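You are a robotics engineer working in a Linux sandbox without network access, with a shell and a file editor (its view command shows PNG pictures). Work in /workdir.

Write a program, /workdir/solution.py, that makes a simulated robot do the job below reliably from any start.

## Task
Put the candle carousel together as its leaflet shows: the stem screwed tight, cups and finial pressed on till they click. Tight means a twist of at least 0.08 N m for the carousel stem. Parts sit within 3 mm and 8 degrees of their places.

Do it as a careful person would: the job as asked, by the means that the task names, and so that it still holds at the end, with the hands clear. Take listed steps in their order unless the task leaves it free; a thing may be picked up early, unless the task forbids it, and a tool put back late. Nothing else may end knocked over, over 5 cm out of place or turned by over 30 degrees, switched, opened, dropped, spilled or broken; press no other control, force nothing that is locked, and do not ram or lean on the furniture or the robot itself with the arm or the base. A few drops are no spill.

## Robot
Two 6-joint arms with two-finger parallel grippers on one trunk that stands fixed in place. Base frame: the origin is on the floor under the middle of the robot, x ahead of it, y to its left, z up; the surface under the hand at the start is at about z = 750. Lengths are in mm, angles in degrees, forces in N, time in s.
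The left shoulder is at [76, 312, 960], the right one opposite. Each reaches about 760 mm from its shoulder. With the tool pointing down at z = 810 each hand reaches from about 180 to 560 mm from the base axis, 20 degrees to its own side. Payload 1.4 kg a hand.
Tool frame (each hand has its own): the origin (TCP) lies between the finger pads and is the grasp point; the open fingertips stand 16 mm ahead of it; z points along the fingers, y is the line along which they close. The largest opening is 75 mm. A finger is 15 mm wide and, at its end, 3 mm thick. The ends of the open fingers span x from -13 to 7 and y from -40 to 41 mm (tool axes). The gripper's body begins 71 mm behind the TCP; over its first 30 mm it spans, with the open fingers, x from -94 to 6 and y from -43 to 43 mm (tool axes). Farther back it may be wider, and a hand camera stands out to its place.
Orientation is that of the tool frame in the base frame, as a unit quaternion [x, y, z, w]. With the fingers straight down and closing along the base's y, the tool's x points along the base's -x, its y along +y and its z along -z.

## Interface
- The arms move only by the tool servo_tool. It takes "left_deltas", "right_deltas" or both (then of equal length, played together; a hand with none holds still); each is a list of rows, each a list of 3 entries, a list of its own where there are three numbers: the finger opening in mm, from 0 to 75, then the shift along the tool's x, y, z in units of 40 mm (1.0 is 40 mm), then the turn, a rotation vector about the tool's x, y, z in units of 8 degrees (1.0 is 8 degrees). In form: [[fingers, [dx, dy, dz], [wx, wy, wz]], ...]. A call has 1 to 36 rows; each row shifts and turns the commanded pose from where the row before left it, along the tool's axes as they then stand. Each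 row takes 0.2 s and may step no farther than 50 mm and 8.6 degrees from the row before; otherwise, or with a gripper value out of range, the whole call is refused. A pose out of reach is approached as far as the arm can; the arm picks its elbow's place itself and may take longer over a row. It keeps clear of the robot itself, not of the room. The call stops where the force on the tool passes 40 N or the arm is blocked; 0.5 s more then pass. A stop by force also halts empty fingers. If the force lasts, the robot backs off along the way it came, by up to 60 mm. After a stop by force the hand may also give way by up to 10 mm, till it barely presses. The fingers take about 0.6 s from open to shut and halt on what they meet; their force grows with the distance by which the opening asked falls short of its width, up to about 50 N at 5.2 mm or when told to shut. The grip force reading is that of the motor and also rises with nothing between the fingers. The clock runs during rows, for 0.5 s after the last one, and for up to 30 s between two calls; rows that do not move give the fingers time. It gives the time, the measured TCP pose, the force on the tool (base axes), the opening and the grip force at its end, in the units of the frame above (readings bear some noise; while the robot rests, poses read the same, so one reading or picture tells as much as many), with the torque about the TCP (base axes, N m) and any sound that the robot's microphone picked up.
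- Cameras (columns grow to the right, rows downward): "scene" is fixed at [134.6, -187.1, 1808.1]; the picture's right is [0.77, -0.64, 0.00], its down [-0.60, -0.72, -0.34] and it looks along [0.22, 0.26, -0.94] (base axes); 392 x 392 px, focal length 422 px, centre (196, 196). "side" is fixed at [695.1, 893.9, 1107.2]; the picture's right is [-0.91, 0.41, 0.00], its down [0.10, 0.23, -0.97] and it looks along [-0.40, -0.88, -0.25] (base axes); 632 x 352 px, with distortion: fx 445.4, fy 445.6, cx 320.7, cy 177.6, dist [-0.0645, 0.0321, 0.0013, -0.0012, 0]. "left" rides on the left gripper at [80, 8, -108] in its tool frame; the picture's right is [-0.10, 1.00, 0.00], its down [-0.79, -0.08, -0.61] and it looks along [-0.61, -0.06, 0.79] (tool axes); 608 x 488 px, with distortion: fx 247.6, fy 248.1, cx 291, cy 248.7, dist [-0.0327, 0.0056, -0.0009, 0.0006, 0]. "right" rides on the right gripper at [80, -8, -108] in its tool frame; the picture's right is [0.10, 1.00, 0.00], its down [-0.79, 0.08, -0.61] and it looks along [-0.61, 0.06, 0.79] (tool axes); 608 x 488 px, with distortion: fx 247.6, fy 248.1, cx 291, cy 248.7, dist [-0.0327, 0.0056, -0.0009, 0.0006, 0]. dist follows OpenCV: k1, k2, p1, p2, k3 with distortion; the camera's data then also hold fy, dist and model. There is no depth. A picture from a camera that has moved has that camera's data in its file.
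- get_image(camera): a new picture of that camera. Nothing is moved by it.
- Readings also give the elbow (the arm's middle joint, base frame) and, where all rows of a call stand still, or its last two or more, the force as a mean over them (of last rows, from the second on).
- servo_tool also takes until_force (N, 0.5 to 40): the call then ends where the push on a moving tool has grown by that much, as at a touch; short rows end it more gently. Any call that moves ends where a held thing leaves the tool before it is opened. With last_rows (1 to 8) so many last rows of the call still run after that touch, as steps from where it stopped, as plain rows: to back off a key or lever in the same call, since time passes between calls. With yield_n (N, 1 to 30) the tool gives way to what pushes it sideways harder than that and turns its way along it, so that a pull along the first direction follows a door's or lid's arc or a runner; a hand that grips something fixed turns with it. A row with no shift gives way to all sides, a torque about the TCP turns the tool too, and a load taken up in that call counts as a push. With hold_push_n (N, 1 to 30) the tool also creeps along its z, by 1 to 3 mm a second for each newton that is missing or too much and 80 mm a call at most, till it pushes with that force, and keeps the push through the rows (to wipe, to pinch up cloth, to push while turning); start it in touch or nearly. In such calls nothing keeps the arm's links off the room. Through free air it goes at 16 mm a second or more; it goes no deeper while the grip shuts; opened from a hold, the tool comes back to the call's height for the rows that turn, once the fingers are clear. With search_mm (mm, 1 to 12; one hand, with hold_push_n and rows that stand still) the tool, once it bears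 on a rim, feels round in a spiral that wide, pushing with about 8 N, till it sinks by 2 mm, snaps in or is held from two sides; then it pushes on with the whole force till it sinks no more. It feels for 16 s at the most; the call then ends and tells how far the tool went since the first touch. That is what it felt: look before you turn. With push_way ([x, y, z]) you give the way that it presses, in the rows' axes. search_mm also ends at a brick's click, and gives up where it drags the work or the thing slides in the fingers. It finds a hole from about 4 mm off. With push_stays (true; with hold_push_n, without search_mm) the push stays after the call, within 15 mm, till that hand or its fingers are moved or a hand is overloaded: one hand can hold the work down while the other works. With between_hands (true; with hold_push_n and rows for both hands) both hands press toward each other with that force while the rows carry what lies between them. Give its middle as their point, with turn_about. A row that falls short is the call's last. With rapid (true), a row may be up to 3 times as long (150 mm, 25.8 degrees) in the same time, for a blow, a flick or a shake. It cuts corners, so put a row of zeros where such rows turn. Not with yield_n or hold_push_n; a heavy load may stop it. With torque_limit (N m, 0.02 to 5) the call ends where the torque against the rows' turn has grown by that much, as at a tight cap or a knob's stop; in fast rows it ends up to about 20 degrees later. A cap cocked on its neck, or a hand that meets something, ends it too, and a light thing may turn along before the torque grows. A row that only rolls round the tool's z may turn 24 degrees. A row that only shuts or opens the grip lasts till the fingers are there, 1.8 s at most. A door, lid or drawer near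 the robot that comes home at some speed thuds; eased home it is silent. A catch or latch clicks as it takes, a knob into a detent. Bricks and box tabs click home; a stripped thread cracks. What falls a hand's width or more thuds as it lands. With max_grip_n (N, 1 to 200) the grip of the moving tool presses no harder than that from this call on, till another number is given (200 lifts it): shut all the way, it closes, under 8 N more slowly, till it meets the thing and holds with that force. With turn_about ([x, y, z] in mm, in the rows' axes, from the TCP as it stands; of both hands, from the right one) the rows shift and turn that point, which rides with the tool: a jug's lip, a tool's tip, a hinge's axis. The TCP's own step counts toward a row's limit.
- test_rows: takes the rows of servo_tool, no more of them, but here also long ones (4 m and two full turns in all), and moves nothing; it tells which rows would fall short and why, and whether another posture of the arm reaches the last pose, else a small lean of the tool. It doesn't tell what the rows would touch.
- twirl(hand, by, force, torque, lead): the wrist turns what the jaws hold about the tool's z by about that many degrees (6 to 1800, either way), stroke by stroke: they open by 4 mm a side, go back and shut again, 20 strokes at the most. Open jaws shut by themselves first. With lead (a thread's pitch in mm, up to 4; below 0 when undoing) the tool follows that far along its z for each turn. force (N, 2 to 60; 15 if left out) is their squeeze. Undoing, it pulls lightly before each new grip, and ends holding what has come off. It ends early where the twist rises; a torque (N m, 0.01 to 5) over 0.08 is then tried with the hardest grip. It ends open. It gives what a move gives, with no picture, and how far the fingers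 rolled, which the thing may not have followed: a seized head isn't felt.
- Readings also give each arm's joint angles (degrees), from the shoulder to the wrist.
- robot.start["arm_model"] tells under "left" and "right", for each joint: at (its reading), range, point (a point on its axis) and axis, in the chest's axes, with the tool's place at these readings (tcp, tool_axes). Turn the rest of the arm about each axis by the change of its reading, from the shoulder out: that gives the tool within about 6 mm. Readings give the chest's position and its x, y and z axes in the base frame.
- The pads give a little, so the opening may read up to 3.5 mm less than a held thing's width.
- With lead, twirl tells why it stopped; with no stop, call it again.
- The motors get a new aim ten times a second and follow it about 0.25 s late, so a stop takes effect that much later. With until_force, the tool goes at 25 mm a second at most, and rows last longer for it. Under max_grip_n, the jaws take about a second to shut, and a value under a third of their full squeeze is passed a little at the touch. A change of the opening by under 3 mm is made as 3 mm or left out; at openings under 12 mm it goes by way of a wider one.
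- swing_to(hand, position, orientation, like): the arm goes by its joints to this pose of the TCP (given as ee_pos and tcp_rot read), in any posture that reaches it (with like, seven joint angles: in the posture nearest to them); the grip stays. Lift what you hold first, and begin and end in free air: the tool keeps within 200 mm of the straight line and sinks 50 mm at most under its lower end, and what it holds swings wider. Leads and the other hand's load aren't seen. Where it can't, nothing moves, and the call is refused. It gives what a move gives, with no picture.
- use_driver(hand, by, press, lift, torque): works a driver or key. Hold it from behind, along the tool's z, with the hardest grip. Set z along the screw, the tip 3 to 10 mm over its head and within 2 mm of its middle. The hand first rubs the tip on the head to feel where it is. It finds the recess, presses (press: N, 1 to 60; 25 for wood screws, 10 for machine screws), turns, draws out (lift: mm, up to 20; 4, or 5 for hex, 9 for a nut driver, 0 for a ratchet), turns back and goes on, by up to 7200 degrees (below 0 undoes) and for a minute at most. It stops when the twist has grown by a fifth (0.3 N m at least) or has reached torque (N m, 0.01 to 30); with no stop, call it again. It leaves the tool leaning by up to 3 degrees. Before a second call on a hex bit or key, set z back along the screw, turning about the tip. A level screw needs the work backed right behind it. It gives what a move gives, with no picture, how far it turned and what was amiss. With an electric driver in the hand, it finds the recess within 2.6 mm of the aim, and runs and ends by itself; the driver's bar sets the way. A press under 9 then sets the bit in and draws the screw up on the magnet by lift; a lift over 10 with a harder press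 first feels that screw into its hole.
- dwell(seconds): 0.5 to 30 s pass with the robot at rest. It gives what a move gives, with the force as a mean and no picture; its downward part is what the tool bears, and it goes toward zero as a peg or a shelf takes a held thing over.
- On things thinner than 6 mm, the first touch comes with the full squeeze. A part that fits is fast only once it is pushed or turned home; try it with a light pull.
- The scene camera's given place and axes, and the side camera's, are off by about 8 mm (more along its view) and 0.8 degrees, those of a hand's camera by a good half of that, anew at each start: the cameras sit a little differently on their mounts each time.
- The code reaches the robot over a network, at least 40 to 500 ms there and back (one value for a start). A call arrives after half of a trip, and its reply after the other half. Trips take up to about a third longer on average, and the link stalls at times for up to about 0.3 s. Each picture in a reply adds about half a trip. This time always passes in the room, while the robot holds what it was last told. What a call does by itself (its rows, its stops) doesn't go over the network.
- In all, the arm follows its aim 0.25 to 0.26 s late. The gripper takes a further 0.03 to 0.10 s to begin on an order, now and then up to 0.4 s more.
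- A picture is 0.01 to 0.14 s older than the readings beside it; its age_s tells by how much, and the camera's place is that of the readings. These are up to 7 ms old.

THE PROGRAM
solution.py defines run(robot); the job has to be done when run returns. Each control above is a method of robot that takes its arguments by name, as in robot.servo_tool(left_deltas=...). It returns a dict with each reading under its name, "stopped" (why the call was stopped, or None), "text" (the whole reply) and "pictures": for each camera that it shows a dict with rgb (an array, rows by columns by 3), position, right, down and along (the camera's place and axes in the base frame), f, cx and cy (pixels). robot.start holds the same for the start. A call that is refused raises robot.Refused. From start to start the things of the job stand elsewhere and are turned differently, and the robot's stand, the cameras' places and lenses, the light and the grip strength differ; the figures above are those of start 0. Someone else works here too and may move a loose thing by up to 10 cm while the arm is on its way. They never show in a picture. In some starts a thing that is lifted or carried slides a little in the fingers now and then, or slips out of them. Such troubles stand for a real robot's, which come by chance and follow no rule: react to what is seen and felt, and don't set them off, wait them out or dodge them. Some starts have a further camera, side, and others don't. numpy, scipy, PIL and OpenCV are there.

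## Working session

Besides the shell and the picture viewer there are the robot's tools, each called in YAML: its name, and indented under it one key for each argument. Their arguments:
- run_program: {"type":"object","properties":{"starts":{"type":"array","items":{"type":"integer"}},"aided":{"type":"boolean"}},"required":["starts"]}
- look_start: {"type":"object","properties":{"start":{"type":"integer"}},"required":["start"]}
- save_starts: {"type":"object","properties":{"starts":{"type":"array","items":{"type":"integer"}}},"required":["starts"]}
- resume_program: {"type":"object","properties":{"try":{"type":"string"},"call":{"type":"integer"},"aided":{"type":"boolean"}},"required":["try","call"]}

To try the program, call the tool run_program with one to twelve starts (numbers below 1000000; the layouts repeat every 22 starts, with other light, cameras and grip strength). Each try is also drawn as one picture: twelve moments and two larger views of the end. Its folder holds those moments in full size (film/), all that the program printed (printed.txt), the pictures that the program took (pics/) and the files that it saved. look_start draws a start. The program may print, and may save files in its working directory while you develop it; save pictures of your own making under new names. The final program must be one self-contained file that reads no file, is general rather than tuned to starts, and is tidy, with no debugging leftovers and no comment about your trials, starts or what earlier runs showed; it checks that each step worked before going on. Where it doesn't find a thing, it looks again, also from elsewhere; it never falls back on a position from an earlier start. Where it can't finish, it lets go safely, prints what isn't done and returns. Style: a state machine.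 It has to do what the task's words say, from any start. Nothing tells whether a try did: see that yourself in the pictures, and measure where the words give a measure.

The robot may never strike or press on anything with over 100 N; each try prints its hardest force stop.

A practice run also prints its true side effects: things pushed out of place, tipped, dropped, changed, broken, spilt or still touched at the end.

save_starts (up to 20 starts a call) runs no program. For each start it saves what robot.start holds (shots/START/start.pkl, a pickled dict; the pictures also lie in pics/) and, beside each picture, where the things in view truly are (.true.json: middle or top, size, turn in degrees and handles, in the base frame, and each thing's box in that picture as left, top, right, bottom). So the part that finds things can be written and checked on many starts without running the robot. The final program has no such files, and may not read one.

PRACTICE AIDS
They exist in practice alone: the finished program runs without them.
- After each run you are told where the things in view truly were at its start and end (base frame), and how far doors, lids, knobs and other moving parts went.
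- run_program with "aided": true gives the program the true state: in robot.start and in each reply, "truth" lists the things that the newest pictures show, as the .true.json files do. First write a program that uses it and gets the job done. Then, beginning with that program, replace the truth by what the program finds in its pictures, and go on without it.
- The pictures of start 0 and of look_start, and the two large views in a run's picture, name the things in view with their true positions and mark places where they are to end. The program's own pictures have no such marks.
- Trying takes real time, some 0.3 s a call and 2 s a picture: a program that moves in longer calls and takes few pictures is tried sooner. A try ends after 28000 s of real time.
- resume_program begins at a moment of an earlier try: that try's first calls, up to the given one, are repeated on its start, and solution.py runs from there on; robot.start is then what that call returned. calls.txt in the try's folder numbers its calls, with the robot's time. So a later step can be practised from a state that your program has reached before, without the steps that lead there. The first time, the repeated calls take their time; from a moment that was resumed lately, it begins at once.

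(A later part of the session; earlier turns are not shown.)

```bash
cd /workdir; ls; wc -l src/*.py; cat mk.sh; cat aid.py; cat harness.py; cat x10.py
```

```text
aid.py
calls.py
core.py
dbg.py
det0.pkl
det10.pkl
det12.pkl
det15.pkl
det17.pkl
det19.pkl
det2.pkl
det20.pkl
det5.pkl
det8.pkl
drift.py
ed.py
fits.pkl
h_job_old.txt
harness.py
jlog.py
lg.py
lib0.py
mk.sh
mont.py
obs.pkl
off.py
pics
runs
shapefit.py
shots
solution.py
src
start0
sv.py
t1.py
t10.py
t11.py
t12.py
t13.py
t14.py
t15.py
t16.py
t17.py
t18.py
t19.py
t2.py
t20.py
t21.py
t22.py
t23.py
t24.py
t25.py
t3.py
t30.py
t31.py
t4.py
t40.py
t41.py
t42.py
t43.py
t44.py
t45.py
t5.py
t6.py
t7.py
t8.py
t9.py
t9b.py
tab.py
v1.png
v2.png
vis0.py
x1.py
x10.py
x2.py
x3.py
x4.py
x5.py
x6.py
x7.py
x8.py
x9.py
xlib.py
   100 src/a_geom.py
   244 src/b_shapes.py
   239 src/c_vision.py
   345 src/d_arm.py
    58 src/e_calib.py
   173 src/f_scene.py
   115 src/fz_find.py
   182 src/g_plan.py
   607 src/h_job.py
  2063 total
cat $(ls src/*.py | LC_ALL=C sort) > core.py
if [ -n "$1" ]; then cat core.py harness.py $@ > solution.py; fi
KIND={'carousel candle':CANDLES,'carousel stem':STEMS,'candle cup':CUPS,'wooden fir tree':TREES,'vane wheel':WHEELS,'finial':FINIALS}
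def desc(m):
    if m is None: return 'NONE'
    f=lambda T:'%d/%d'%(bearing(T[:3,2]) if abs(T[2,2])<.999 else 0,angle_between(T[:3,2],-Z))
    return '%s c%.0f l%d a%d %s>%s'%(m.arm.side[0],m.cost,angle_between(m.hold.held[:3,2],-Z)*np.sign(m.hold.held[0,2]),m.hold.point[2],f(m.pick),f(m.place))
def vlog(views): return [({k:w for k,w in v.picture.items() if k!='rgb'},v.camera,[(h.side,h.width,m) for h,m in v.hands]) for v in views]
def note(job,*a,views=None,part=None,survey=None):
    r=job.robot; tr=''
    if survey is not None: LOG.append(dict(views=vlog(survey),plinth=job.scene.plinth,truth=r.start.get('truth'),marks=dict(job.calibration.marks),sheet=job.scene.sheet))
    if views is not None:
        K=[k for k in KIND.values() if k.name==a[1]][0] if a[0]=='check' else job.thing.kind
        LOG.append((r.n,a[0],vlog(views),K.name,part,job.scene.plinth,[(t.kind.name,t.pose) for t in job.scene.fitted]))
        T=[t for t in r.truth or [] if KIND.get(t['name']) is K]; P=[t for t in r.truth or [] if 'plinth' in t['name']]
        if T:
            t=min(T,key=lambda t:length(t['centre']-apply(part,K.middle))); tr='T %s %d %d'%([int(c) for c in t['centre']],t['yaw'],t['tilt'])
        if P: tr+=' P %s %d'%([int(c) for c in P[0]['centre'][:2]],P[0]['yaw'])
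    print(r.n,*a,tr)
class Saver(pickle.Pickler):
    def persistent_id(s,o):
        if isinstance(o,Spy): return 'robot'
        if isinstance(o,Kind): return o.name
        if isinstance(o,Step): return LEAFLET.index(o)
        if isinstance(o,np.ndarray) and o.size>100000: return 'big'
        if isinstance(o,Hand): return ('hand',o.side,o.width)
def mark(job,state):
    import io
    if state in ('choose','carry','search','recover','watch','review','press'):
        f=io.BytesIO(); Saver(f).dump({**job.__dict__,'views':[]}); LOG.append(dict(n=job.robot.n,state=state,job=f.getvalue()))
    if state not in ('turn','regrip','enter','aim'): print(job.robot.n,'>',state,'cpu %d'%time.process_time())
    if STOP(job,state): raise SystemExit
def revive(blob,robot):
    import io
    class L(pickle.Unpickler):
        def find_class(s,m,n): return globals()[n] if n in globals() and not m.startswith(('numpy','collections','builtins')) else super().find_class(m,n)
        def persistent_load(s,p):
            if p=='robot': return robot
            if p=='big': return np.zeros((488,608,3),np.uint8)
            if isinstance(p,int): return LEAFLET[p]
            if isinstance(p,tuple): return Hand(p[1],p[2])
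            return [k for k in KIND.values() if k.name==p][0]
    job=Job.__new__(Job); job.__dict__=L(io.BytesIO(blob)).load()
    if job.arm.laden is not None: job.arm.laden=Hand(job.arm.side,job.arm.width,apply(job.held,job.thing.kind.points))
    return job
def experiment(robot):
    try: Job(robot).run()
    except SystemExit: pass
    print('end cpu',time.process_time())
STOP=lambda job,state:False
import pickle,traceback,sys,time
np.set_printoptions(precision=2,suppress=True,linewidth=220)
LOG=[]
class Spy:
    def __init__(s,robot): s.r=robot; s.start=robot.start; s.Refused=robot.Refused; s.n=0; s.k=0; s.truth=robot.start.get('truth')
    def __getattr__(s,name):
        f=getattr(s.r,name)
        def call(**kw):
            r=f(**kw); s.n+=1
            if r.get('truth'): s.truth=r['truth']
            CALLS.append((s.n,name,kw,{k:v for k,v in r.items() if k!='pictures'}))
            if name=='get_image': r['pictures'][kw['camera']]['k']=s.k; s.k+=1
            return r
        return call
CALLS=[]
def head(r): return ' | '.join(l for l in r['text'].split('\n') if not l.startswith(('left joints','right joints','left_','right_','chest','t:')))
def run(robot):
    out=sys.stdout; sys.stdout=open('out.txt','w',buffering=1)
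    try: experiment(Spy(robot))
    except Exception: traceback.print_exc(file=sys.stdout); print('CRASH',file=out)
    finally:
        pickle.dump(LOG,open('log.pkl','wb')); pickle.dump((None,CALLS),open('calls.pkl','wb')); sys.stdout=out
STOP=lambda job,state:state=='choose'
```

```bash
cd /workdir; cat src/a_geom.py src/b_shapes.py
```

```text
"""Puts the candle carousel together as its leaflet shows.

Lengths are in mm, angles in degrees, poses are 4 x 4 matrices in the base frame.
"""
import collections
import functools
import heapq
import itertools

import cv2
import numpy as np
from scipy.spatial import ConvexHull
from scipy.spatial.distance import cdist
from scipy.spatial.transform import Rotation

# ---------------------------------------------------------------- geometry

X, Y, Z = np.eye(3)
ORIGIN = np.zeros(3)


def unit(v):
    v = np.asarray(v, float)
    return v / np.maximum(np.linalg.norm(v, axis=-1, keepdims=True), 1e-12)


def length(v):
    return float(np.linalg.norm(v))


def turn(rotvec):
    return cv2.Rodrigues(np.radians(np.asarray(rotvec, float)))[0]


def rotvec(matrix):
    return Rotation.from_matrix(matrix).as_rotvec(degrees=True)


def pose(position=(0, 0, 0), axes=None):
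    out = np.eye(4)
    out[:3, 3] = position
    if axes is not None:
        out[:3, :3] = axes
    return out


def inverse(a):
    return pose(-a[:3, :3].T @ a[:3, 3], a[:3, :3].T)


def apply(a, points):
    return np.asarray(points, float) @ a[:3, :3].T + a[:3, 3]


def shifted(a, by):
    return pose(a[:3, 3] + by, a[:3, :3])


def nudged(a, twist):
    """The pose shifted by twist[:3] and turned about its own origin by twist[3:]."""
    return pose(a[:3, 3] + twist[:3], turn(twist[3:]) @ a[:3, :3])


def twist_between(a, b):
    return np.r_[b[:3, 3] - a[:3, 3], rotvec(b[:3, :3] @ a[:3, :3].T)]


def angle_between(a, b):
    return float(np.degrees(np.arccos(np.clip(unit(a) @ unit(b), -1, 1))))


def swing(a, b):
    """The least rotation that takes direction a to direction b."""
    normal = np.cross(a, b)
    if length(normal) < 1e-9:
        normal = np.cross(a, X if abs(unit(a)[0]) < 0.9 else Y)
    return turn(unit(normal) * angle_between(a, b))


def heading(degrees):
    return turn(Z * degrees) @ X


def bearing(v):
    return float(np.degrees(np.arctan2(v[1], v[0])))


def box(xs, ys, zs):
    return np.array(list(itertools.product(xs, ys, zs)), float)


def ring(centre, radius, heights=(0,)):
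    return np.array([centre + radius * heading(a) + h * Z for a in range(0, 360, 45) for h in heights])


def tool_axes(yaw, tilt):
    """Fingers down, camera behind them as seen along yaw, fingertips leaning forward by tilt."""
    return turn(Z * yaw) @ turn(-Y * tilt) @ np.diag([-1.0, 1.0, -1.0])


# ---------------------------------------------------------------- the kit

class Shape:
    """A turned part: (radius, height) corners from the foot up, about its own z."""

    def __init__(self, name, colour, corners):
        self.name, self.colour = name, colour
        corners = np.array(corners, float)
        self.profile = np.vstack([[0, corners[0, 1]], corners, [0, corners[-1, 1]]])
        self.radius, self.height = self.profile.max(axis=0)
        self.size = np.linalg.norm(self.profile, axis=1).max()
        step = np.diff(self.profile, axis=0)
        self.normals = unit(np.c_[step[:, 1], -step[:, 0]])
        rising = step[:, 1] > 1e-6
        self.low, self.high = self.profile[:-1][rising], self.profile[1:][rising]

    def points(self):
        """Points spread over the surface."""
        rings = np.vstack([np.linspace(p, q, int(length(q - p) / 6) + 2)[1:]
                           for p, q in zip(self.profile[:-1], self.profile[1:])])
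        return np.array([r * heading(a) + h * Z for r, h in rings
                         for a in np.linspace(0, 360, int(r * 1.1) + 3, endpoint=False)])

    def depth(self, eye, rays):
        """How far each ray from eye (own frame) goes till it meets the part; inf if it misses."""
        rise = np.where(np.abs(rays[:, 2:]) < 1e-9, 1e-9, rays[:, 2:])
        ends = (self.low[:, 1] - eye[2]) / rise, (self.high[:, 1] - eye[2]) / rise
        near, far = np.maximum(np.minimum(*ends), 0), np.maximum(*ends)
        slope = (self.high[:, 0] - self.low[:, 0]) / (self.high[:, 1] - self.low[:, 1])
        r0, r1 = self.low[:, 0] + slope * (eye[2] - self.low[:, 1]), slope * rise
        a = (rays[:, :2] ** 2).sum(axis=1, keepdims=True) - r1 ** 2
        b = rays[:, :2] @ eye[:2, None] - r0 * r1
        c = eye[:2] @ eye[:2] - r0 ** 2
        root = b * b - a * c
        entry = (-b - np.sqrt(np.maximum(root, 0))) / np.where(np.abs(a) < 1e-9, 1e-9, a)
        out = np.where((root > 0) & (entry > near) & (entry < far), entry, np.inf)
        return np.where((a * near * near + 2 * b * near + c < 0) & (far > near), near, out).min(axis=1)

    def outline(self, eye, spacing):
        """Points of the silhouette as seen from eye (own frame), and their outward normals."""
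        away = max(length(eye[:2]), 1e-6)
        limbs, points, normals = [], [], []
        for p, q, n in zip(self.profile[:-1], self.profile[1:], self.normals):
            side = n[0] * p[0] - n[1] * (eye[2] - p[1])
            cosine = side / (n[0] * away) if n[0] > 1e-6 else np.sign(side)
            limbs.append(np.arccos(np.clip(cosine, -1, 1)))
            count = int(length(q - p) / spacing + 0.5)
            if abs(cosine) < 1 and count:
                along = p + (q - p) * (np.arange(count)[:, None] + 0.5) / count
                points.append(np.c_[along, np.full(count, limbs[-1])])
                normals.append(np.tile(n, (count, 1)))
        for i, p in enumerate(self.profile[1:-1]):
            first, last = sorted(limbs[i:i + 2])
            count = int((last - first) * p[0] / spacing + 0.5)
            n, m = self.normals[i:i + 2]
            if count and n[0] * m[1] - n[1] * m[0] > 0:
                angles = first + (last - first) * (np.arange(count) + 0.5) / count
                points.append(np.c_[np.tile(p, (count, 1)), angles])
                across = unit(np.c_[np.full(count, p[1] - eye[2]), away * np.cos(angles) - p[0]])
                normals.append(across * np.sign(across @ (n + m))[:, None])
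        if not points:
            return np.zeros((0, 3)), np.zeros((0, 3))
        points, normals = np.vstack(points), np.vstack(normals)
        angles = np.arctan2(eye[1], eye[0]) + np.r_[points[:, 2], -points[:, 2]]
        radial = np.c_[np.cos(angles), np.sin(angles)]
        points, normals = (np.c_[radial * v[:, :1], v[:, 1]]
                           for v in (np.tile(points, (2, 1)), np.tile(normals, (2, 1))))
        free = np.isinf(self.depth(eye, unit(points + 0.7 * normals - eye)))
        return points[free], normals[free]


class Blades:
    """The vane wheel's eight flat blades; corners are (radius, half width) along one of them."""

    colour = 'brass'

    def __init__(self, corners, height, pitch):
        self.half = np.array(corners, float)
        self.radius = self.size = self.half[:, 0].max()
        self.frames = [pose(Z * height, turn(Z * 45 * i) @ turn(X * pitch)) for i in range(8)]
        self.rim = np.vstack([self.half * [1, -1], self.half[-2::-1]]) @ np.eye(2, 3)
        edge = np.vstack([np.linspace(p, q, int(length(q - p) / 7) + 2) for p, q in zip(self.rim[:-1], self.rim[1:])])
        self.points = np.vstack([apply(frame, edge) for frame in self.frames])

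    def depth(self, eye, rays):
        nearest = np.full(len(rays), np.inf)
        for frame in self.frames:
            start, way = apply(inverse(frame), eye), rays @ frame[:3, :3]
            t = -start[2] / np.where(np.abs(way[:, 2]) < 1e-9, 1e-9, way[:, 2])
            x, y = (start[:2] + t[:, None] * way[:, :2]).T
            hit = (t > 0) & (np.abs(y) < np.interp(x, *self.half.T, left=0, right=0))
            nearest = np.where(hit, np.minimum(nearest, t), nearest)
        return nearest

    def outline(self, eye, spacing):
        points, normals = [], []
        for frame in self.frames:
            rim = apply(frame, self.rim)
            for p, q in zip(rim[:-1], rim[1:]):
                count = int(length(q - p) / spacing / 1.5) + 1
                points.append(p + (q - p) * (np.arange(count)[:, None] + 0.5) / count)
                normals.append(unit(np.cross(q - p, eye - points[-1])) * np.sign((eye - p) @ frame[:3, 2]))
        points, normals = np.vstack(points), np.vstack(normals)
        free = np.isinf(self.depth(eye, unit(points + 0.7 * normals - eye)))
        return points[free], normals[free]


class Bore:
    """The dark mouth of a hole in the top of a part."""

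    colour, points = 'bore', np.zeros((0, 3))

    def __init__(self, radius, height):
        self.radius, self.height, self.size = radius, height, 0

    def depth(self, eye, rays):
        return np.full(len(rays), np.inf)

    def outline(self, eye, spacing):
        count = int(6 * self.radius / spacing) * int(angle_between(eye - self.height * Z, Z) < 68)
        radial = np.array([heading(360 * i / count) for i in range(count)]).reshape(-1, 3)
        points = radial * self.radius + self.height * Z
        return points, unit(np.cross(np.cross(Z, radial), eye - points))


class Block:
    """A box whose own origin is the middle of its top."""

    def __init__(self, half, height, colour='wood'):
        self.low, self.high, self.colour = -np.r_[half, height], np.r_[half, 0], colour
        self.radius = self.size = length(self.low)

    def distance(self, points):
        return (np.maximum(self.low - points, points - self.high) - [2, 2, 0]).max(axis=-1)

    def depth(self, eye, rays):
        rays = np.where(np.abs(rays) < 1e-9, 1e-9, rays)
        ends = (self.low - eye) / rays, (self.high - eye) / rays
        near, far = np.minimum(*ends).max(axis=1), np.maximum(*ends).min(axis=1)
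        return np.where((near < far) & (far > 0), near + 3, np.inf)

    def outline(self, eye, spacing):
        points, normals = [], []
        for p, q in itertools.permutations(box(*zip(self.low, self.high)), 2):
            if np.count_nonzero(q - p) == 1:
                points.append(np.linspace(p, q, int(length(q - p) / spacing / 2) + 3)[1:-1])
                normals.append(unit(np.cross(q - p, eye - points[-1])))
        points, normals = np.vstack(points), np.vstack(normals)
        free = np.isinf(self.depth(eye, unit(points + 0.7 * normals - eye)))
        return points[free], normals[free]


TABLE_Z, BOARD_Z, PLINTH_Z = 750.0, 766.0, 770.0
PLINTH = Shape('plinth', 'walnut', [(92, -20), (92, -3), (89, 0)])
SCREW = Shape('screw', 'pin', [(3.05, 0), (3.05, 8.9), (2.45, 9.5)])
STUD = Shape('stud', 'pin', [(2.9, 0), (2.9, 5.7), (2.3, 6.3)])
DOWEL = Shape('dowel', 'pin', [(2.85, 0), (2.85, 12), (2.25, 12.6)])
STEM = Shape('stem', 'brass', [(10.9, 0), (10.9, 12), (3.9, 20), (3.9, 96), (11.6, 96), (11.6, 111)])
NEEDLE = Shape('needle', 'steel', [(2, 111), (2, 140), (1, 141)])
CUP = Shape('cup', 'brass', [(9.5, 0), (9.5, 10), (16, 11), (16, 12), (10, 12), (10, 28)])
SOCKET = Bore(6.7, 28)
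TREE = Shape('tree', 'green', [(12.8, 0), (12.8, 24), (8.8, 32.5), (10.7, 32.5), (5.5, 44), (7.7, 44), (0.3, 58)])
CANDLE = Shape('candle', 'red', [(6.3, 0), (6.3, 55), (3, 60)])
WHEEL = Shape('vane wheel', 'brass', [(7, 0), (7, 21)])
BLADES = Blades([(7, 2.2), (49.4, 11), (53.3, 0)], 7, 22)
FINIAL = Shape('finial', 'red', [(7.8, 0), (7.8, 15.3), (0.9, 30)])
BOARDS = ('candle board', 'trimmings board')
BOARD = Block((75, 110), BOARD_Z - TABLE_Z)
RACK, RACK_PLACE = Block((60, 40), 18), pose([0, 55, 18])
SHEET_FOOT = Block((20, 210), 20)
SHEET, SHEET_PLACE = Block((150, 250), 60), pose(axes=turn(-Y * 62)) @ pose(150 * X)
STUD_PLACES = [68 * heading(a) for a in (45, 135, 225, 315)]
DOWEL_PLACES = [70 * Y, -70 * Y]


# ---------------------------------------------------------------- the hand

class Fingers:
    """The two fingers' outline as the hand's camera sees it, in the tool frame."""

    colour, radius = 'dark', 10
    EDGE = np.array([(6.3, 19.2, -42), (6.5, 13.2, -28), (6.5, 7.4, -14.5), (6.3, 2.8, 13), (4.9, 2, 15.7),
                     (4.5, 0.4, 15), (-5.3, 0.3, 14.2), (-12, 0.1, 6.4), (-34, 1, -21), (-48.5, 2.2, -35.5)])

    def __init__(self, width):
        self.edges = [(self.EDGE + Y * width / 2) * [1, side, 1] for side in (1, -1)]

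    def outline(self, eye, spacing):
        points, normals = [], []
        for side, edge in zip((1, -1), self.edges):
            for p, q in zip(edge[:-1], edge[1:]):
                count = max(int(length(q - p) / spacing), 2)
                points.append(p + (q - p) * (np.arange(count)[:, None] + 0.5) / count)
                normals.append(side * unit(np.cross(q - p, eye - points[-1])))
        return np.vstack(points), np.vstack(normals)


class Hand:
    """The gripper at one opening as convex pieces in the tool frame, with the part that it carries."""

    FINGER = [[(6.4, 16, 0, 2.5), (-6, 15, 0, 2.5), (-12, 6.5, 0, 4), (6.5, -15, 0, 7.5), (-29, -15, 0.5, 7.5)],
              [(6.5, -15, 0, 7.5), (-29, -15, 0.5, 7.5), (6.5, -56, 0, 26), (-56, -43, 2, 21), (-70, -56, 3, 26)]]

    def __init__(self, side, width, load=None):
        self.side, self.width = side, width
        pieces = [np.array([(x, sign * (width / 2 + y), z) for x, z, *ys in piece for y in ys])
                  for piece in self.FINGER for sign in (1, -1)]
        half, offset = max(45, width / 2 + 26), 8 if side == 'left' else -8
        pieces += [box((-96, 8), (-half, half), (-54, -101)), box((-78, -11), (-33, 33), (-101, -200)),
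                   box((74, 116), (offset - 26, offset + 26), (-99, -144)), box((-15, 80), (-16, 16), (-114, -144))]
        self.faces, points = [], [] if load is None else [load]
        for corners in pieces:
            hull = ConvexHull(corners)
            self.faces.append(np.unique(hull.equations.round(3), axis=0))
            for p, q in {tuple(sorted(pair)) for face in hull.simplices for pair in itertools.combinations(face, 2)}:
                points.append(np.linspace(corners[p], corners[q], int(length(corners[q] - corners[p]) / 12) + 2))
        self.points = np.unique(np.vstack(points).round(1), axis=0)
        if load is not None:
            ways = unit(np.delete(box((-1, 0, 1), (-1, 0, 1), (-1, 0, 1)), 13, axis=0))
            self.faces.append(np.c_[ways, -(load @ ways.T).max(axis=0)])
        self.planes = np.vstack(self.faces)
        self.firsts = np.cumsum([0] + [len(faces) for faces in self.faces[:-1]])

    def distance(self, points):
        """At least so far each point is from the hand; below zero inside it."""
        return np.maximum.reduceat(self.planes[:, :3] @ points.T + self.planes[:, 3:], self.firsts).min(axis=0)

    def hides(self, eye, points, margin):
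        """Which points the gripper hides from eye."""
        hidden = np.zeros(len(points), bool)
        for f in self.faces[:8]:
            gap, rate = f[:, :3] @ eye + f[:, 3] - margin, (points - eye) @ f[:, :3].T
            if gap.max() > 0:
                t = -gap / np.where(np.abs(rate) < 1e-9, 1e-9, rate)
                hidden |= np.where(rate < 0, t, 0).max(axis=1) < np.where(rate >= 0, t, 1).min(axis=1).clip(max=1)
        return hidden


@functools.lru_cache(maxsize=None)
def hand_at(side, width):
    return Hand(side, width)
```

```bash
cd /workdir; cat src/c_vision.py src/e_calib.py
```

```text
# ---------------------------------------------------------------- seeing

def ramp(value, low, high):
    return np.clip((value - low) / (high - low), 0, 1)


def sample(image, uv):
    uv = uv.astype(np.float32).reshape(len(uv), -1, 2)
    return cv2.remap(image, uv, None, cv2.INTER_LINEAR, borderMode=cv2.BORDER_REPLICATE)


class Sight:
    """What a camera at some pose has in its picture; hands are (Hand, tool pose) pairs, its own first."""

    def __init__(self, picture, camera, hands=()):
        self.picture, self.camera = picture, camera
        self.hands = [(hand, inverse(tool) @ camera) for hand, tool in hands]
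        self.focal = np.array([picture['f'], picture.get('fy', picture['f'])])
        self.centre = np.array([picture['cx'], picture['cy']])
        self.lens = np.array(picture.get('dist', np.zeros(5)), float)
        self.size = np.array(picture['rgb'].shape[1::-1])

    @property
    def tool(self):
        return self.camera @ inverse(self.hands[0][1])

    def project(self, points):
        local = apply(inverse(self.camera), np.atleast_2d(points))
        x, y = np.clip(local[:, :2] / np.maximum(local[:, 2:], 1.0), -2.5, 2.5).T
        k1, k2, p1, p2, k3 = self.lens
        r2 = x * x + y * y
        scale = 1 + r2 * (k1 + r2 * (k2 + r2 * k3))
        bent = np.c_[x * scale + 2 * p1 * x * y + p2 * (r2 + 2 * x * x),
                     y * scale + p1 * (r2 + 2 * y * y) + 2 * p2 * x * y]
        return bent * self.focal + self.centre

    def rays(self, uv):
        bent = (np.atleast_2d(uv) - self.centre) / self.focal
        flat = cv2.undistortPoints(bent.reshape(-1, 1, 2), np.eye(3), self.lens).reshape(-1, 2)
        return unit(np.c_[flat, np.ones(len(flat))]) @ self.camera[:3, :3].T

    def on_level(self, uv, z):
        rays, eye = self.rays(uv), self.camera[:3, 3]
        return eye + rays * ((z - eye[2]) / np.minimum(rays[:, 2:], -1e-3))

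    def shows(self, points, margin=1.0):
        """Which points are in the picture and not behind a hand."""
        uv = self.project(points)
        shown = ((uv > 4) & (uv < self.size - 5)).all(axis=1)
        for hand, mount in self.hands:
            shown &= ~hand.hides(mount[:3, 3], apply(mount @ inverse(self.camera), points), margin)
        return shown

    def reaches(self, points, shapes):
        """Which points none of the shapes hides."""
        eye, free = self.camera[:3, 3], np.ones(len(points), bool)
        rays, ranges = unit(points - eye), np.linalg.norm(points - eye, axis=1)
        for shape, at in shapes:
            near = (rays @ (at[:3, 3] - eye)) ** 2 > length(at[:3, 3] - eye) ** 2 - shape.size ** 2
            if near.any():
                free[near] &= shape.depth(apply(inverse(at), eye), rays[near] @ at[:3, :3]) > ranges[near] - 3
        return free


class View(Sight):
    """One picture, and how much each of its pixels looks like each material."""

    def __init__(self, picture, camera, hands=()):
        super().__init__(picture, camera, hands)
        self.rgb = cv2.GaussianBlur(picture['rgb'].astype(np.float32), (0, 0), 0.6)
        log = np.log(self.rgb + 10)
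        self.redness = log[..., 0] - log[..., 1]
        self.yellowness = log[..., 1] - log[..., 2] - 0.85 * self.redness
        self.maps = {}

    def material(self, colour):
        if colour not in self.maps:
            self.maps[colour] = self.classify(colour).astype(np.float32)
        return self.maps[colour]

    def classify(self, colour):
        if colour == 'red':
            return ramp(-self.yellowness, 0.05, 0.45)
        if colour == 'green':
            return ramp(-self.redness, -0.1, 0.2)
        if colour == 'dark':
            return -np.log(self.rgb[..., 0] + 10) - self.redness
        if colour == 'bore':
            return -0.7 * np.log(self.rgb[..., 1] + 10)
        if colour == 'shine':
            return ramp(self.rgb[..., 1], 170, 235)
        if colour == 'wood':
            return ramp(self.yellowness, 0.05, 0.16)
        if colour == 'paper':
            return ramp(-self.redness, -0.22, -0.08) * ramp(self.rgb[..., 1], 50, 90)
        warm = ramp(self.redness, -0.1, 0.02)
        if colour == 'brass':
            return ramp(self.yellowness, 0.2, 0.6) * warm
        levels = np.clip(self.yellowness * 200 + 100, 0, 255).astype(np.uint8)
        around = (cv2.medianBlur(levels, 41) - 100.0) / 200
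        return ramp(self.yellowness - around, 0.0, 0.22) * warm

    def edges(self, uv, across, colour, reach):
        """For each outline point, how far outward the part's edge lies and how clear it is."""
        steps = np.arange(-reach - 2.5, reach + 2.6, 0.5)
        line = uv[:, None] + steps[None, :, None] * across[:, None]
        rgb = sample(self.rgb, line)
        own = sample(self.material(colour), line)
        window = lambda v, k: v[:, 5 + k:len(steps) - 5 + k]
        inner = lambda v: (window(v, -2) + window(v, -3) + window(v, -4)) / 3
        outer = lambda v: (window(v, 2) + window(v, 3) + window(v, 4)) / 3
        slopes = [np.linalg.norm(window(rgb, k + 1) - window(rgb, k - 1), axis=2) for k in (-1, 0, 1)]
        fall = np.full_like(slopes[1], 0.25) if colour == 'steel' else inner(own) - outer(own)
        if colour in ('brass', 'pin'):
            shine = sample(self.material('shine'), line)
            fall += 0.6 * np.maximum(inner(shine) - outer(shine), 0) * (1 - outer(own))
        clear = np.clip(fall, 0, 0.6) / 0.6 * ramp(slopes[1], 3, 20)
        clear *= (slopes[1] >= slopes[0]) & (slopes[1] > slopes[2])
        offsets = steps[5:-5]
        best = np.arange(len(uv)), np.argmax(clear * np.exp(-(offsets / reach) ** 2), axis=1)
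        before, peak, after = (s[best] for s in slopes)
        fine = 0.25 * (after - before) / np.maximum(2 * peak - before - after, 1e-6)
        return offsets[best[1]] + np.clip(fine, -0.25, 0.25), clear[best]

    def outline(self, shape, at, others=()):
        """The shape's outline points that nothing hides: place, normal, pixel, pixel normal, scale."""
        eye = self.camera[:3, 3]
        own_eye = apply(inverse(at), eye)
        spacing = length(own_eye) / self.focal[0] * np.clip(shape.radius / 4, 1.2, 2.5)
        points, normals = shape.outline(own_eye, spacing)
        if not len(points):
            return None
        points, normals = apply(at, points), normals @ at[:3, :3].T
        uv = self.project(points)
        keep = self.shows(points)
        for other, other_at in others:
            if keep.any() and other_at is not at:
                back = inverse(other_at)
                rays = unit(points + 0.7 * normals - eye) @ back[:3, :3].T
                ahead = np.inf if other.colour == shape.colour else np.linalg.norm(points - eye, axis=1) - 1.5
                keep &= other.depth(apply(back, eye), rays) >= ahead
        points, normals, uv = points[keep], normals[keep], uv[keep]
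        if not len(uv):
            return None
        tangent = unit(self.project(points + 0.1 * unit(np.cross(normals, points - eye))) - uv)
        across = np.c_[tangent[:, 1], -tangent[:, 0]]
        scale = ((self.project(points + 0.1 * normals) - uv) * across).sum(axis=1) / 0.1
        return points, normals, uv, across * np.sign(scale)[:, None], np.abs(scale)


def outlines(views, members, at, others):
    """What each view shows of the outline of each member of a group of shapes at some pose."""
    placed = [(shape, at @ local) for shape, local in members]
    for view, (index, (shape, shape_at)) in itertools.product(views, enumerate(placed)):
        found = view.outline(shape, shape_at, placed + list(others))
        if found is not None:
            yield view, index, shape.colour, found


def match_colour(views, members, at, others, spreads):
    """The score and the shift, within three spreads, that has most of each material just inside its outline."""
    counts = np.clip(np.linalg.norm(spreads, axis=0) * 1.5, 0, 14).astype(int)
    steps = box(*(np.arange(-n, n + 1) * 3 / max(n, 1) for n in counts))
    steps = steps[np.linalg.norm(steps, axis=1) < 3.1]
    shifts, scores, total = steps @ spreads.T, np.zeros(len(steps)), 20
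    for view, _, colour, (points, _, uv, across, _) in outlines(views, members, at, others):
        if colour != 'steel':
            moved = uv + np.tensordot(shifts, np.stack([view.project(points + axis) - uv for axis in (X, Y, Z)]), 1)
            scores += (sample(view.material(colour), moved - 1.7 * across)
                       - sample(view.material(colour), moved + 1.7 * across)).sum(axis=1)
            total += len(uv)
    best = np.argmax(scores / total - 0.008 * (steps ** 2).sum(axis=1))
    return scores[best] / total, shifts[best]


class Fit:
    """The pose of a rigid group of shapes that best matches their outlines in some views.

    spread is how far the start pose may be off: three shifts and three turns along `axes`.
    """

    def __init__(self, views, members, start, spread, axes=None, others=(), reaches=(6, 4, 3, 2, 1.5), search=True):
        axes, spread = np.eye(3) if axes is None else axes, np.asarray(spread, float)
        frame = np.kron(np.eye(2), axes)
        prior = frame @ np.diag(spread ** -2) @ frame.T
        self.pose = shifted(start, match_colour(views, members, start, others, axes * spread[:3])[1]) if search else start
        for reach in reaches:
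            rows, offsets, clear = self.measure(views, members, others, reach)
            drift, step = twist_between(start, self.pose), np.zeros(6)
            for _ in range(4):
                weights = clear / (1 + ((offsets - rows @ step) / (0.3 * reach)) ** 2) / (0.5 * reach) ** 2
                self.seen = rows.T @ (rows * weights[:, None])
                step = np.linalg.solve(self.seen + prior, rows.T @ (weights * offsets) - prior @ drift)
            self.pose = nudged(self.pose, step)
        self.hits = (clear > 0.25) & (np.abs(offsets - rows @ step) < 1.0)
        self.match = float(self.hits.mean()) if len(clear) else 0.0
        self.colour = match_colour(views, members, self.pose, others, np.zeros((3, 3)))[0]
        self.merit = (self.match + self.colour) / 2

    def measure(self, views, members, others, reach):
        rows, offsets, clear, owners = [np.zeros((0, 6))], [[]], [[]], []
        for view, index, colour, (points, normals, uv, across, scale) in outlines(views, members, self.pose, others):
            arm = np.radians(np.cross(points - self.pose[:3, 3], normals))
            rows.append(np.c_[normals, arm] * scale[:, None])
            offset, clearness = view.edges(uv, across, colour, reach)
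            offsets.append(offset)
            clear.append(clearness)
            owners += [index] * len(uv)
        self.owner = np.array(owners, int)
        return np.vstack(rows), np.concatenate(offsets), np.concatenate(clear)


BARE_PLINTH = ([(SCREW, pose())] + [(STUD, pose(p)) for p in STUD_PLACES]
               + [(DOWEL, pose(p)) for p in DOWEL_PLACES])


def find_plinth(view):
    """The bare plinth, known by the pattern of its seven pins, or None."""
    blobs = cv2.GaussianBlur(view.material('pin'), (0, 0), 1.5) - cv2.GaussianBlur(view.material('pin'), (0, 0), 5)
    v, u = np.nonzero((blobs >= cv2.dilate(blobs, np.ones((9, 9)))) & (blobs > 0.1))
    if len(u) < 6:
        return None
    spots, eye = view.on_level(np.c_[u, v].astype(float), PLINTH_Z + 4), view.camera[:3, 3]
    spots = spots[view.shows(spots) & (np.linalg.norm(spots, axis=1) < 1150)]
    pins, guesses = np.array([local[:2, 3] for _, local in BARE_PLINTH]), []
    for middle in spots:
        around = (spots - middle)[:, :2]
        ranges = np.linalg.norm(around, axis=1)
        for pair in itertools.permutations(around[(ranges > 48) & (ranges < 92)], 2):
            warp = np.transpose(pair) @ np.linalg.inv(pins[1:3].T)
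            likeness = warp[:, 0] + [warp[1, 1], -warp[0, 1]]
            if length(warp[:, 0] - likeness / 2) < 0.15:
                score = np.exp(-(cdist(pins @ warp.T, around).min(axis=1) / 7) ** 2).sum()
                at = pose(eye + (middle - eye) * 2 / length(likeness) - 4 * Z, turn(Z * bearing(likeness)))
                guesses += [(score - 0.2 * max((ranges < 75).sum() - 7, 0), at)] * int(score > 4.3)
    fits = [Fit([view], BARE_PLINTH, at, [15, 15, 15, 4, 4, 4], reaches=(6, 4, 3, 2, 2), search=False)
            for _, at in sorted(guesses, key=lambda guess: -guess[0])[:3]]
    best = max(fits, key=lambda fit: fit.hits.sum(), default=None)
    return best if best and best.match > 0.45 and len(set(best.owner[best.hits])) >= 6 else None
# ---------------------------------------------------------------- calibration

class Calibration:
    """A Kalman filter over both arms' errors and the poses of three landmarks: the plinth and the boards."""

    NOISE = np.array([0.3, 0.3, 0.3, 0.15, 0.15, 0.1])
    SLOTS = {'left': slice(0, 18), 'right': slice(18, 36), 'plinth': slice(36, 42),
             'candle board': slice(42, 48), 'trimmings board': slice(48, 54)}

    def __init__(self, arms):
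        self.arms, self.marks = arms, {}
        self.cover = np.diag(np.r_[Errors.SPREAD, Errors.SPREAD, np.tile([0, 0, 0.4, 0.05, 0.05, 0], 3)] ** 2)

    def loosen(self, mark, shift, yaw):
        entries = self.SLOTS[mark].start + np.array([0, 1, 5])
        self.cover[entries, entries] += np.array([shift, shift, yaw], float) ** 2

    def place(self, mark, at, height):
        """Starts afresh with a landmark near a pose."""
        self.marks[mark] = pose(np.r_[at[:2, 3], height], turn(Z * bearing(at[:3, 0])))
        self.loosen(mark, 50, 20)

    def see_fingers(self, arm, views):
        """Learns the camera's mount from the open fingers in some of its pictures."""
        mount = nudged(arm.errors.mount, arm.errors.values[12:])
        fit = Fit([View(view.picture, mount) for view in views], [(Fingers(75), pose())], pose(),
                  [8, 8, 8, 0.6, 0.6, 0.6], reaches=(16, 12, 8, 5, 3, 2, 2), search=False)
        if fit.match > 0.6:
            seen = inverse(mount) @ fit.pose
            self.update(arm, 'plinth', fit.seen / len(views), 1.5 * self.NOISE,
                        lambda values, _: twist_between(pose(), nudged(arm.errors.mount, values[12:]) @ seen))

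    def see(self, view, mark, fit):
        """Learns from the fit of a landmark in a view."""
        arm, seen = view.arm, inverse(view.camera) @ fit.pose
        self.cover[self.SLOTS[arm.side], self.SLOTS[arm.side]][:6, :6] += 0.03 ** 2 * np.eye(6)
        self.update(arm, mark, fit.seen, self.NOISE * (1 if mark == 'plinth' else 2.5),
                    lambda values, at: twist_between(at, arm.errors.camera(view.links, values) @ seen))
        view.camera = arm.errors.camera(view.links)

    def update(self, arm, mark, information, noise, mismatch):
        own, other, steps = self.SLOTS[arm.side], self.SLOTS[mark], np.eye(len(self.cover))
        noise = np.linalg.inv(information / 4 + 1e-4 * np.eye(6)) + np.diag(noise ** 2)
        miss = lambda d: mismatch(arm.errors.values + d[own], nudged(self.marks.get(mark, pose()), d[other]))
        change, rates = np.zeros(len(steps)), np.zeros((6, len(steps)))
        for _ in range(3):
            now = miss(change)
            for i in np.r_[own, other]:
                rates[:, i] = (miss(change + 0.01 * steps[i]) - now) / 0.01
            gain = self.cover @ rates.T @ np.linalg.inv(rates @ self.cover @ rates.T + noise)
            change = gain @ (rates @ change - now)
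        keep = steps - gain @ rates
        self.cover = keep @ self.cover @ keep.T + gain @ noise @ gain.T
        for each in self.arms:
            each.errors.values = each.errors.values + change[self.SLOTS[each.side]]
        self.marks = {name: nudged(at, change[self.SLOTS[name]]) for name, at in self.marks.items()}
```

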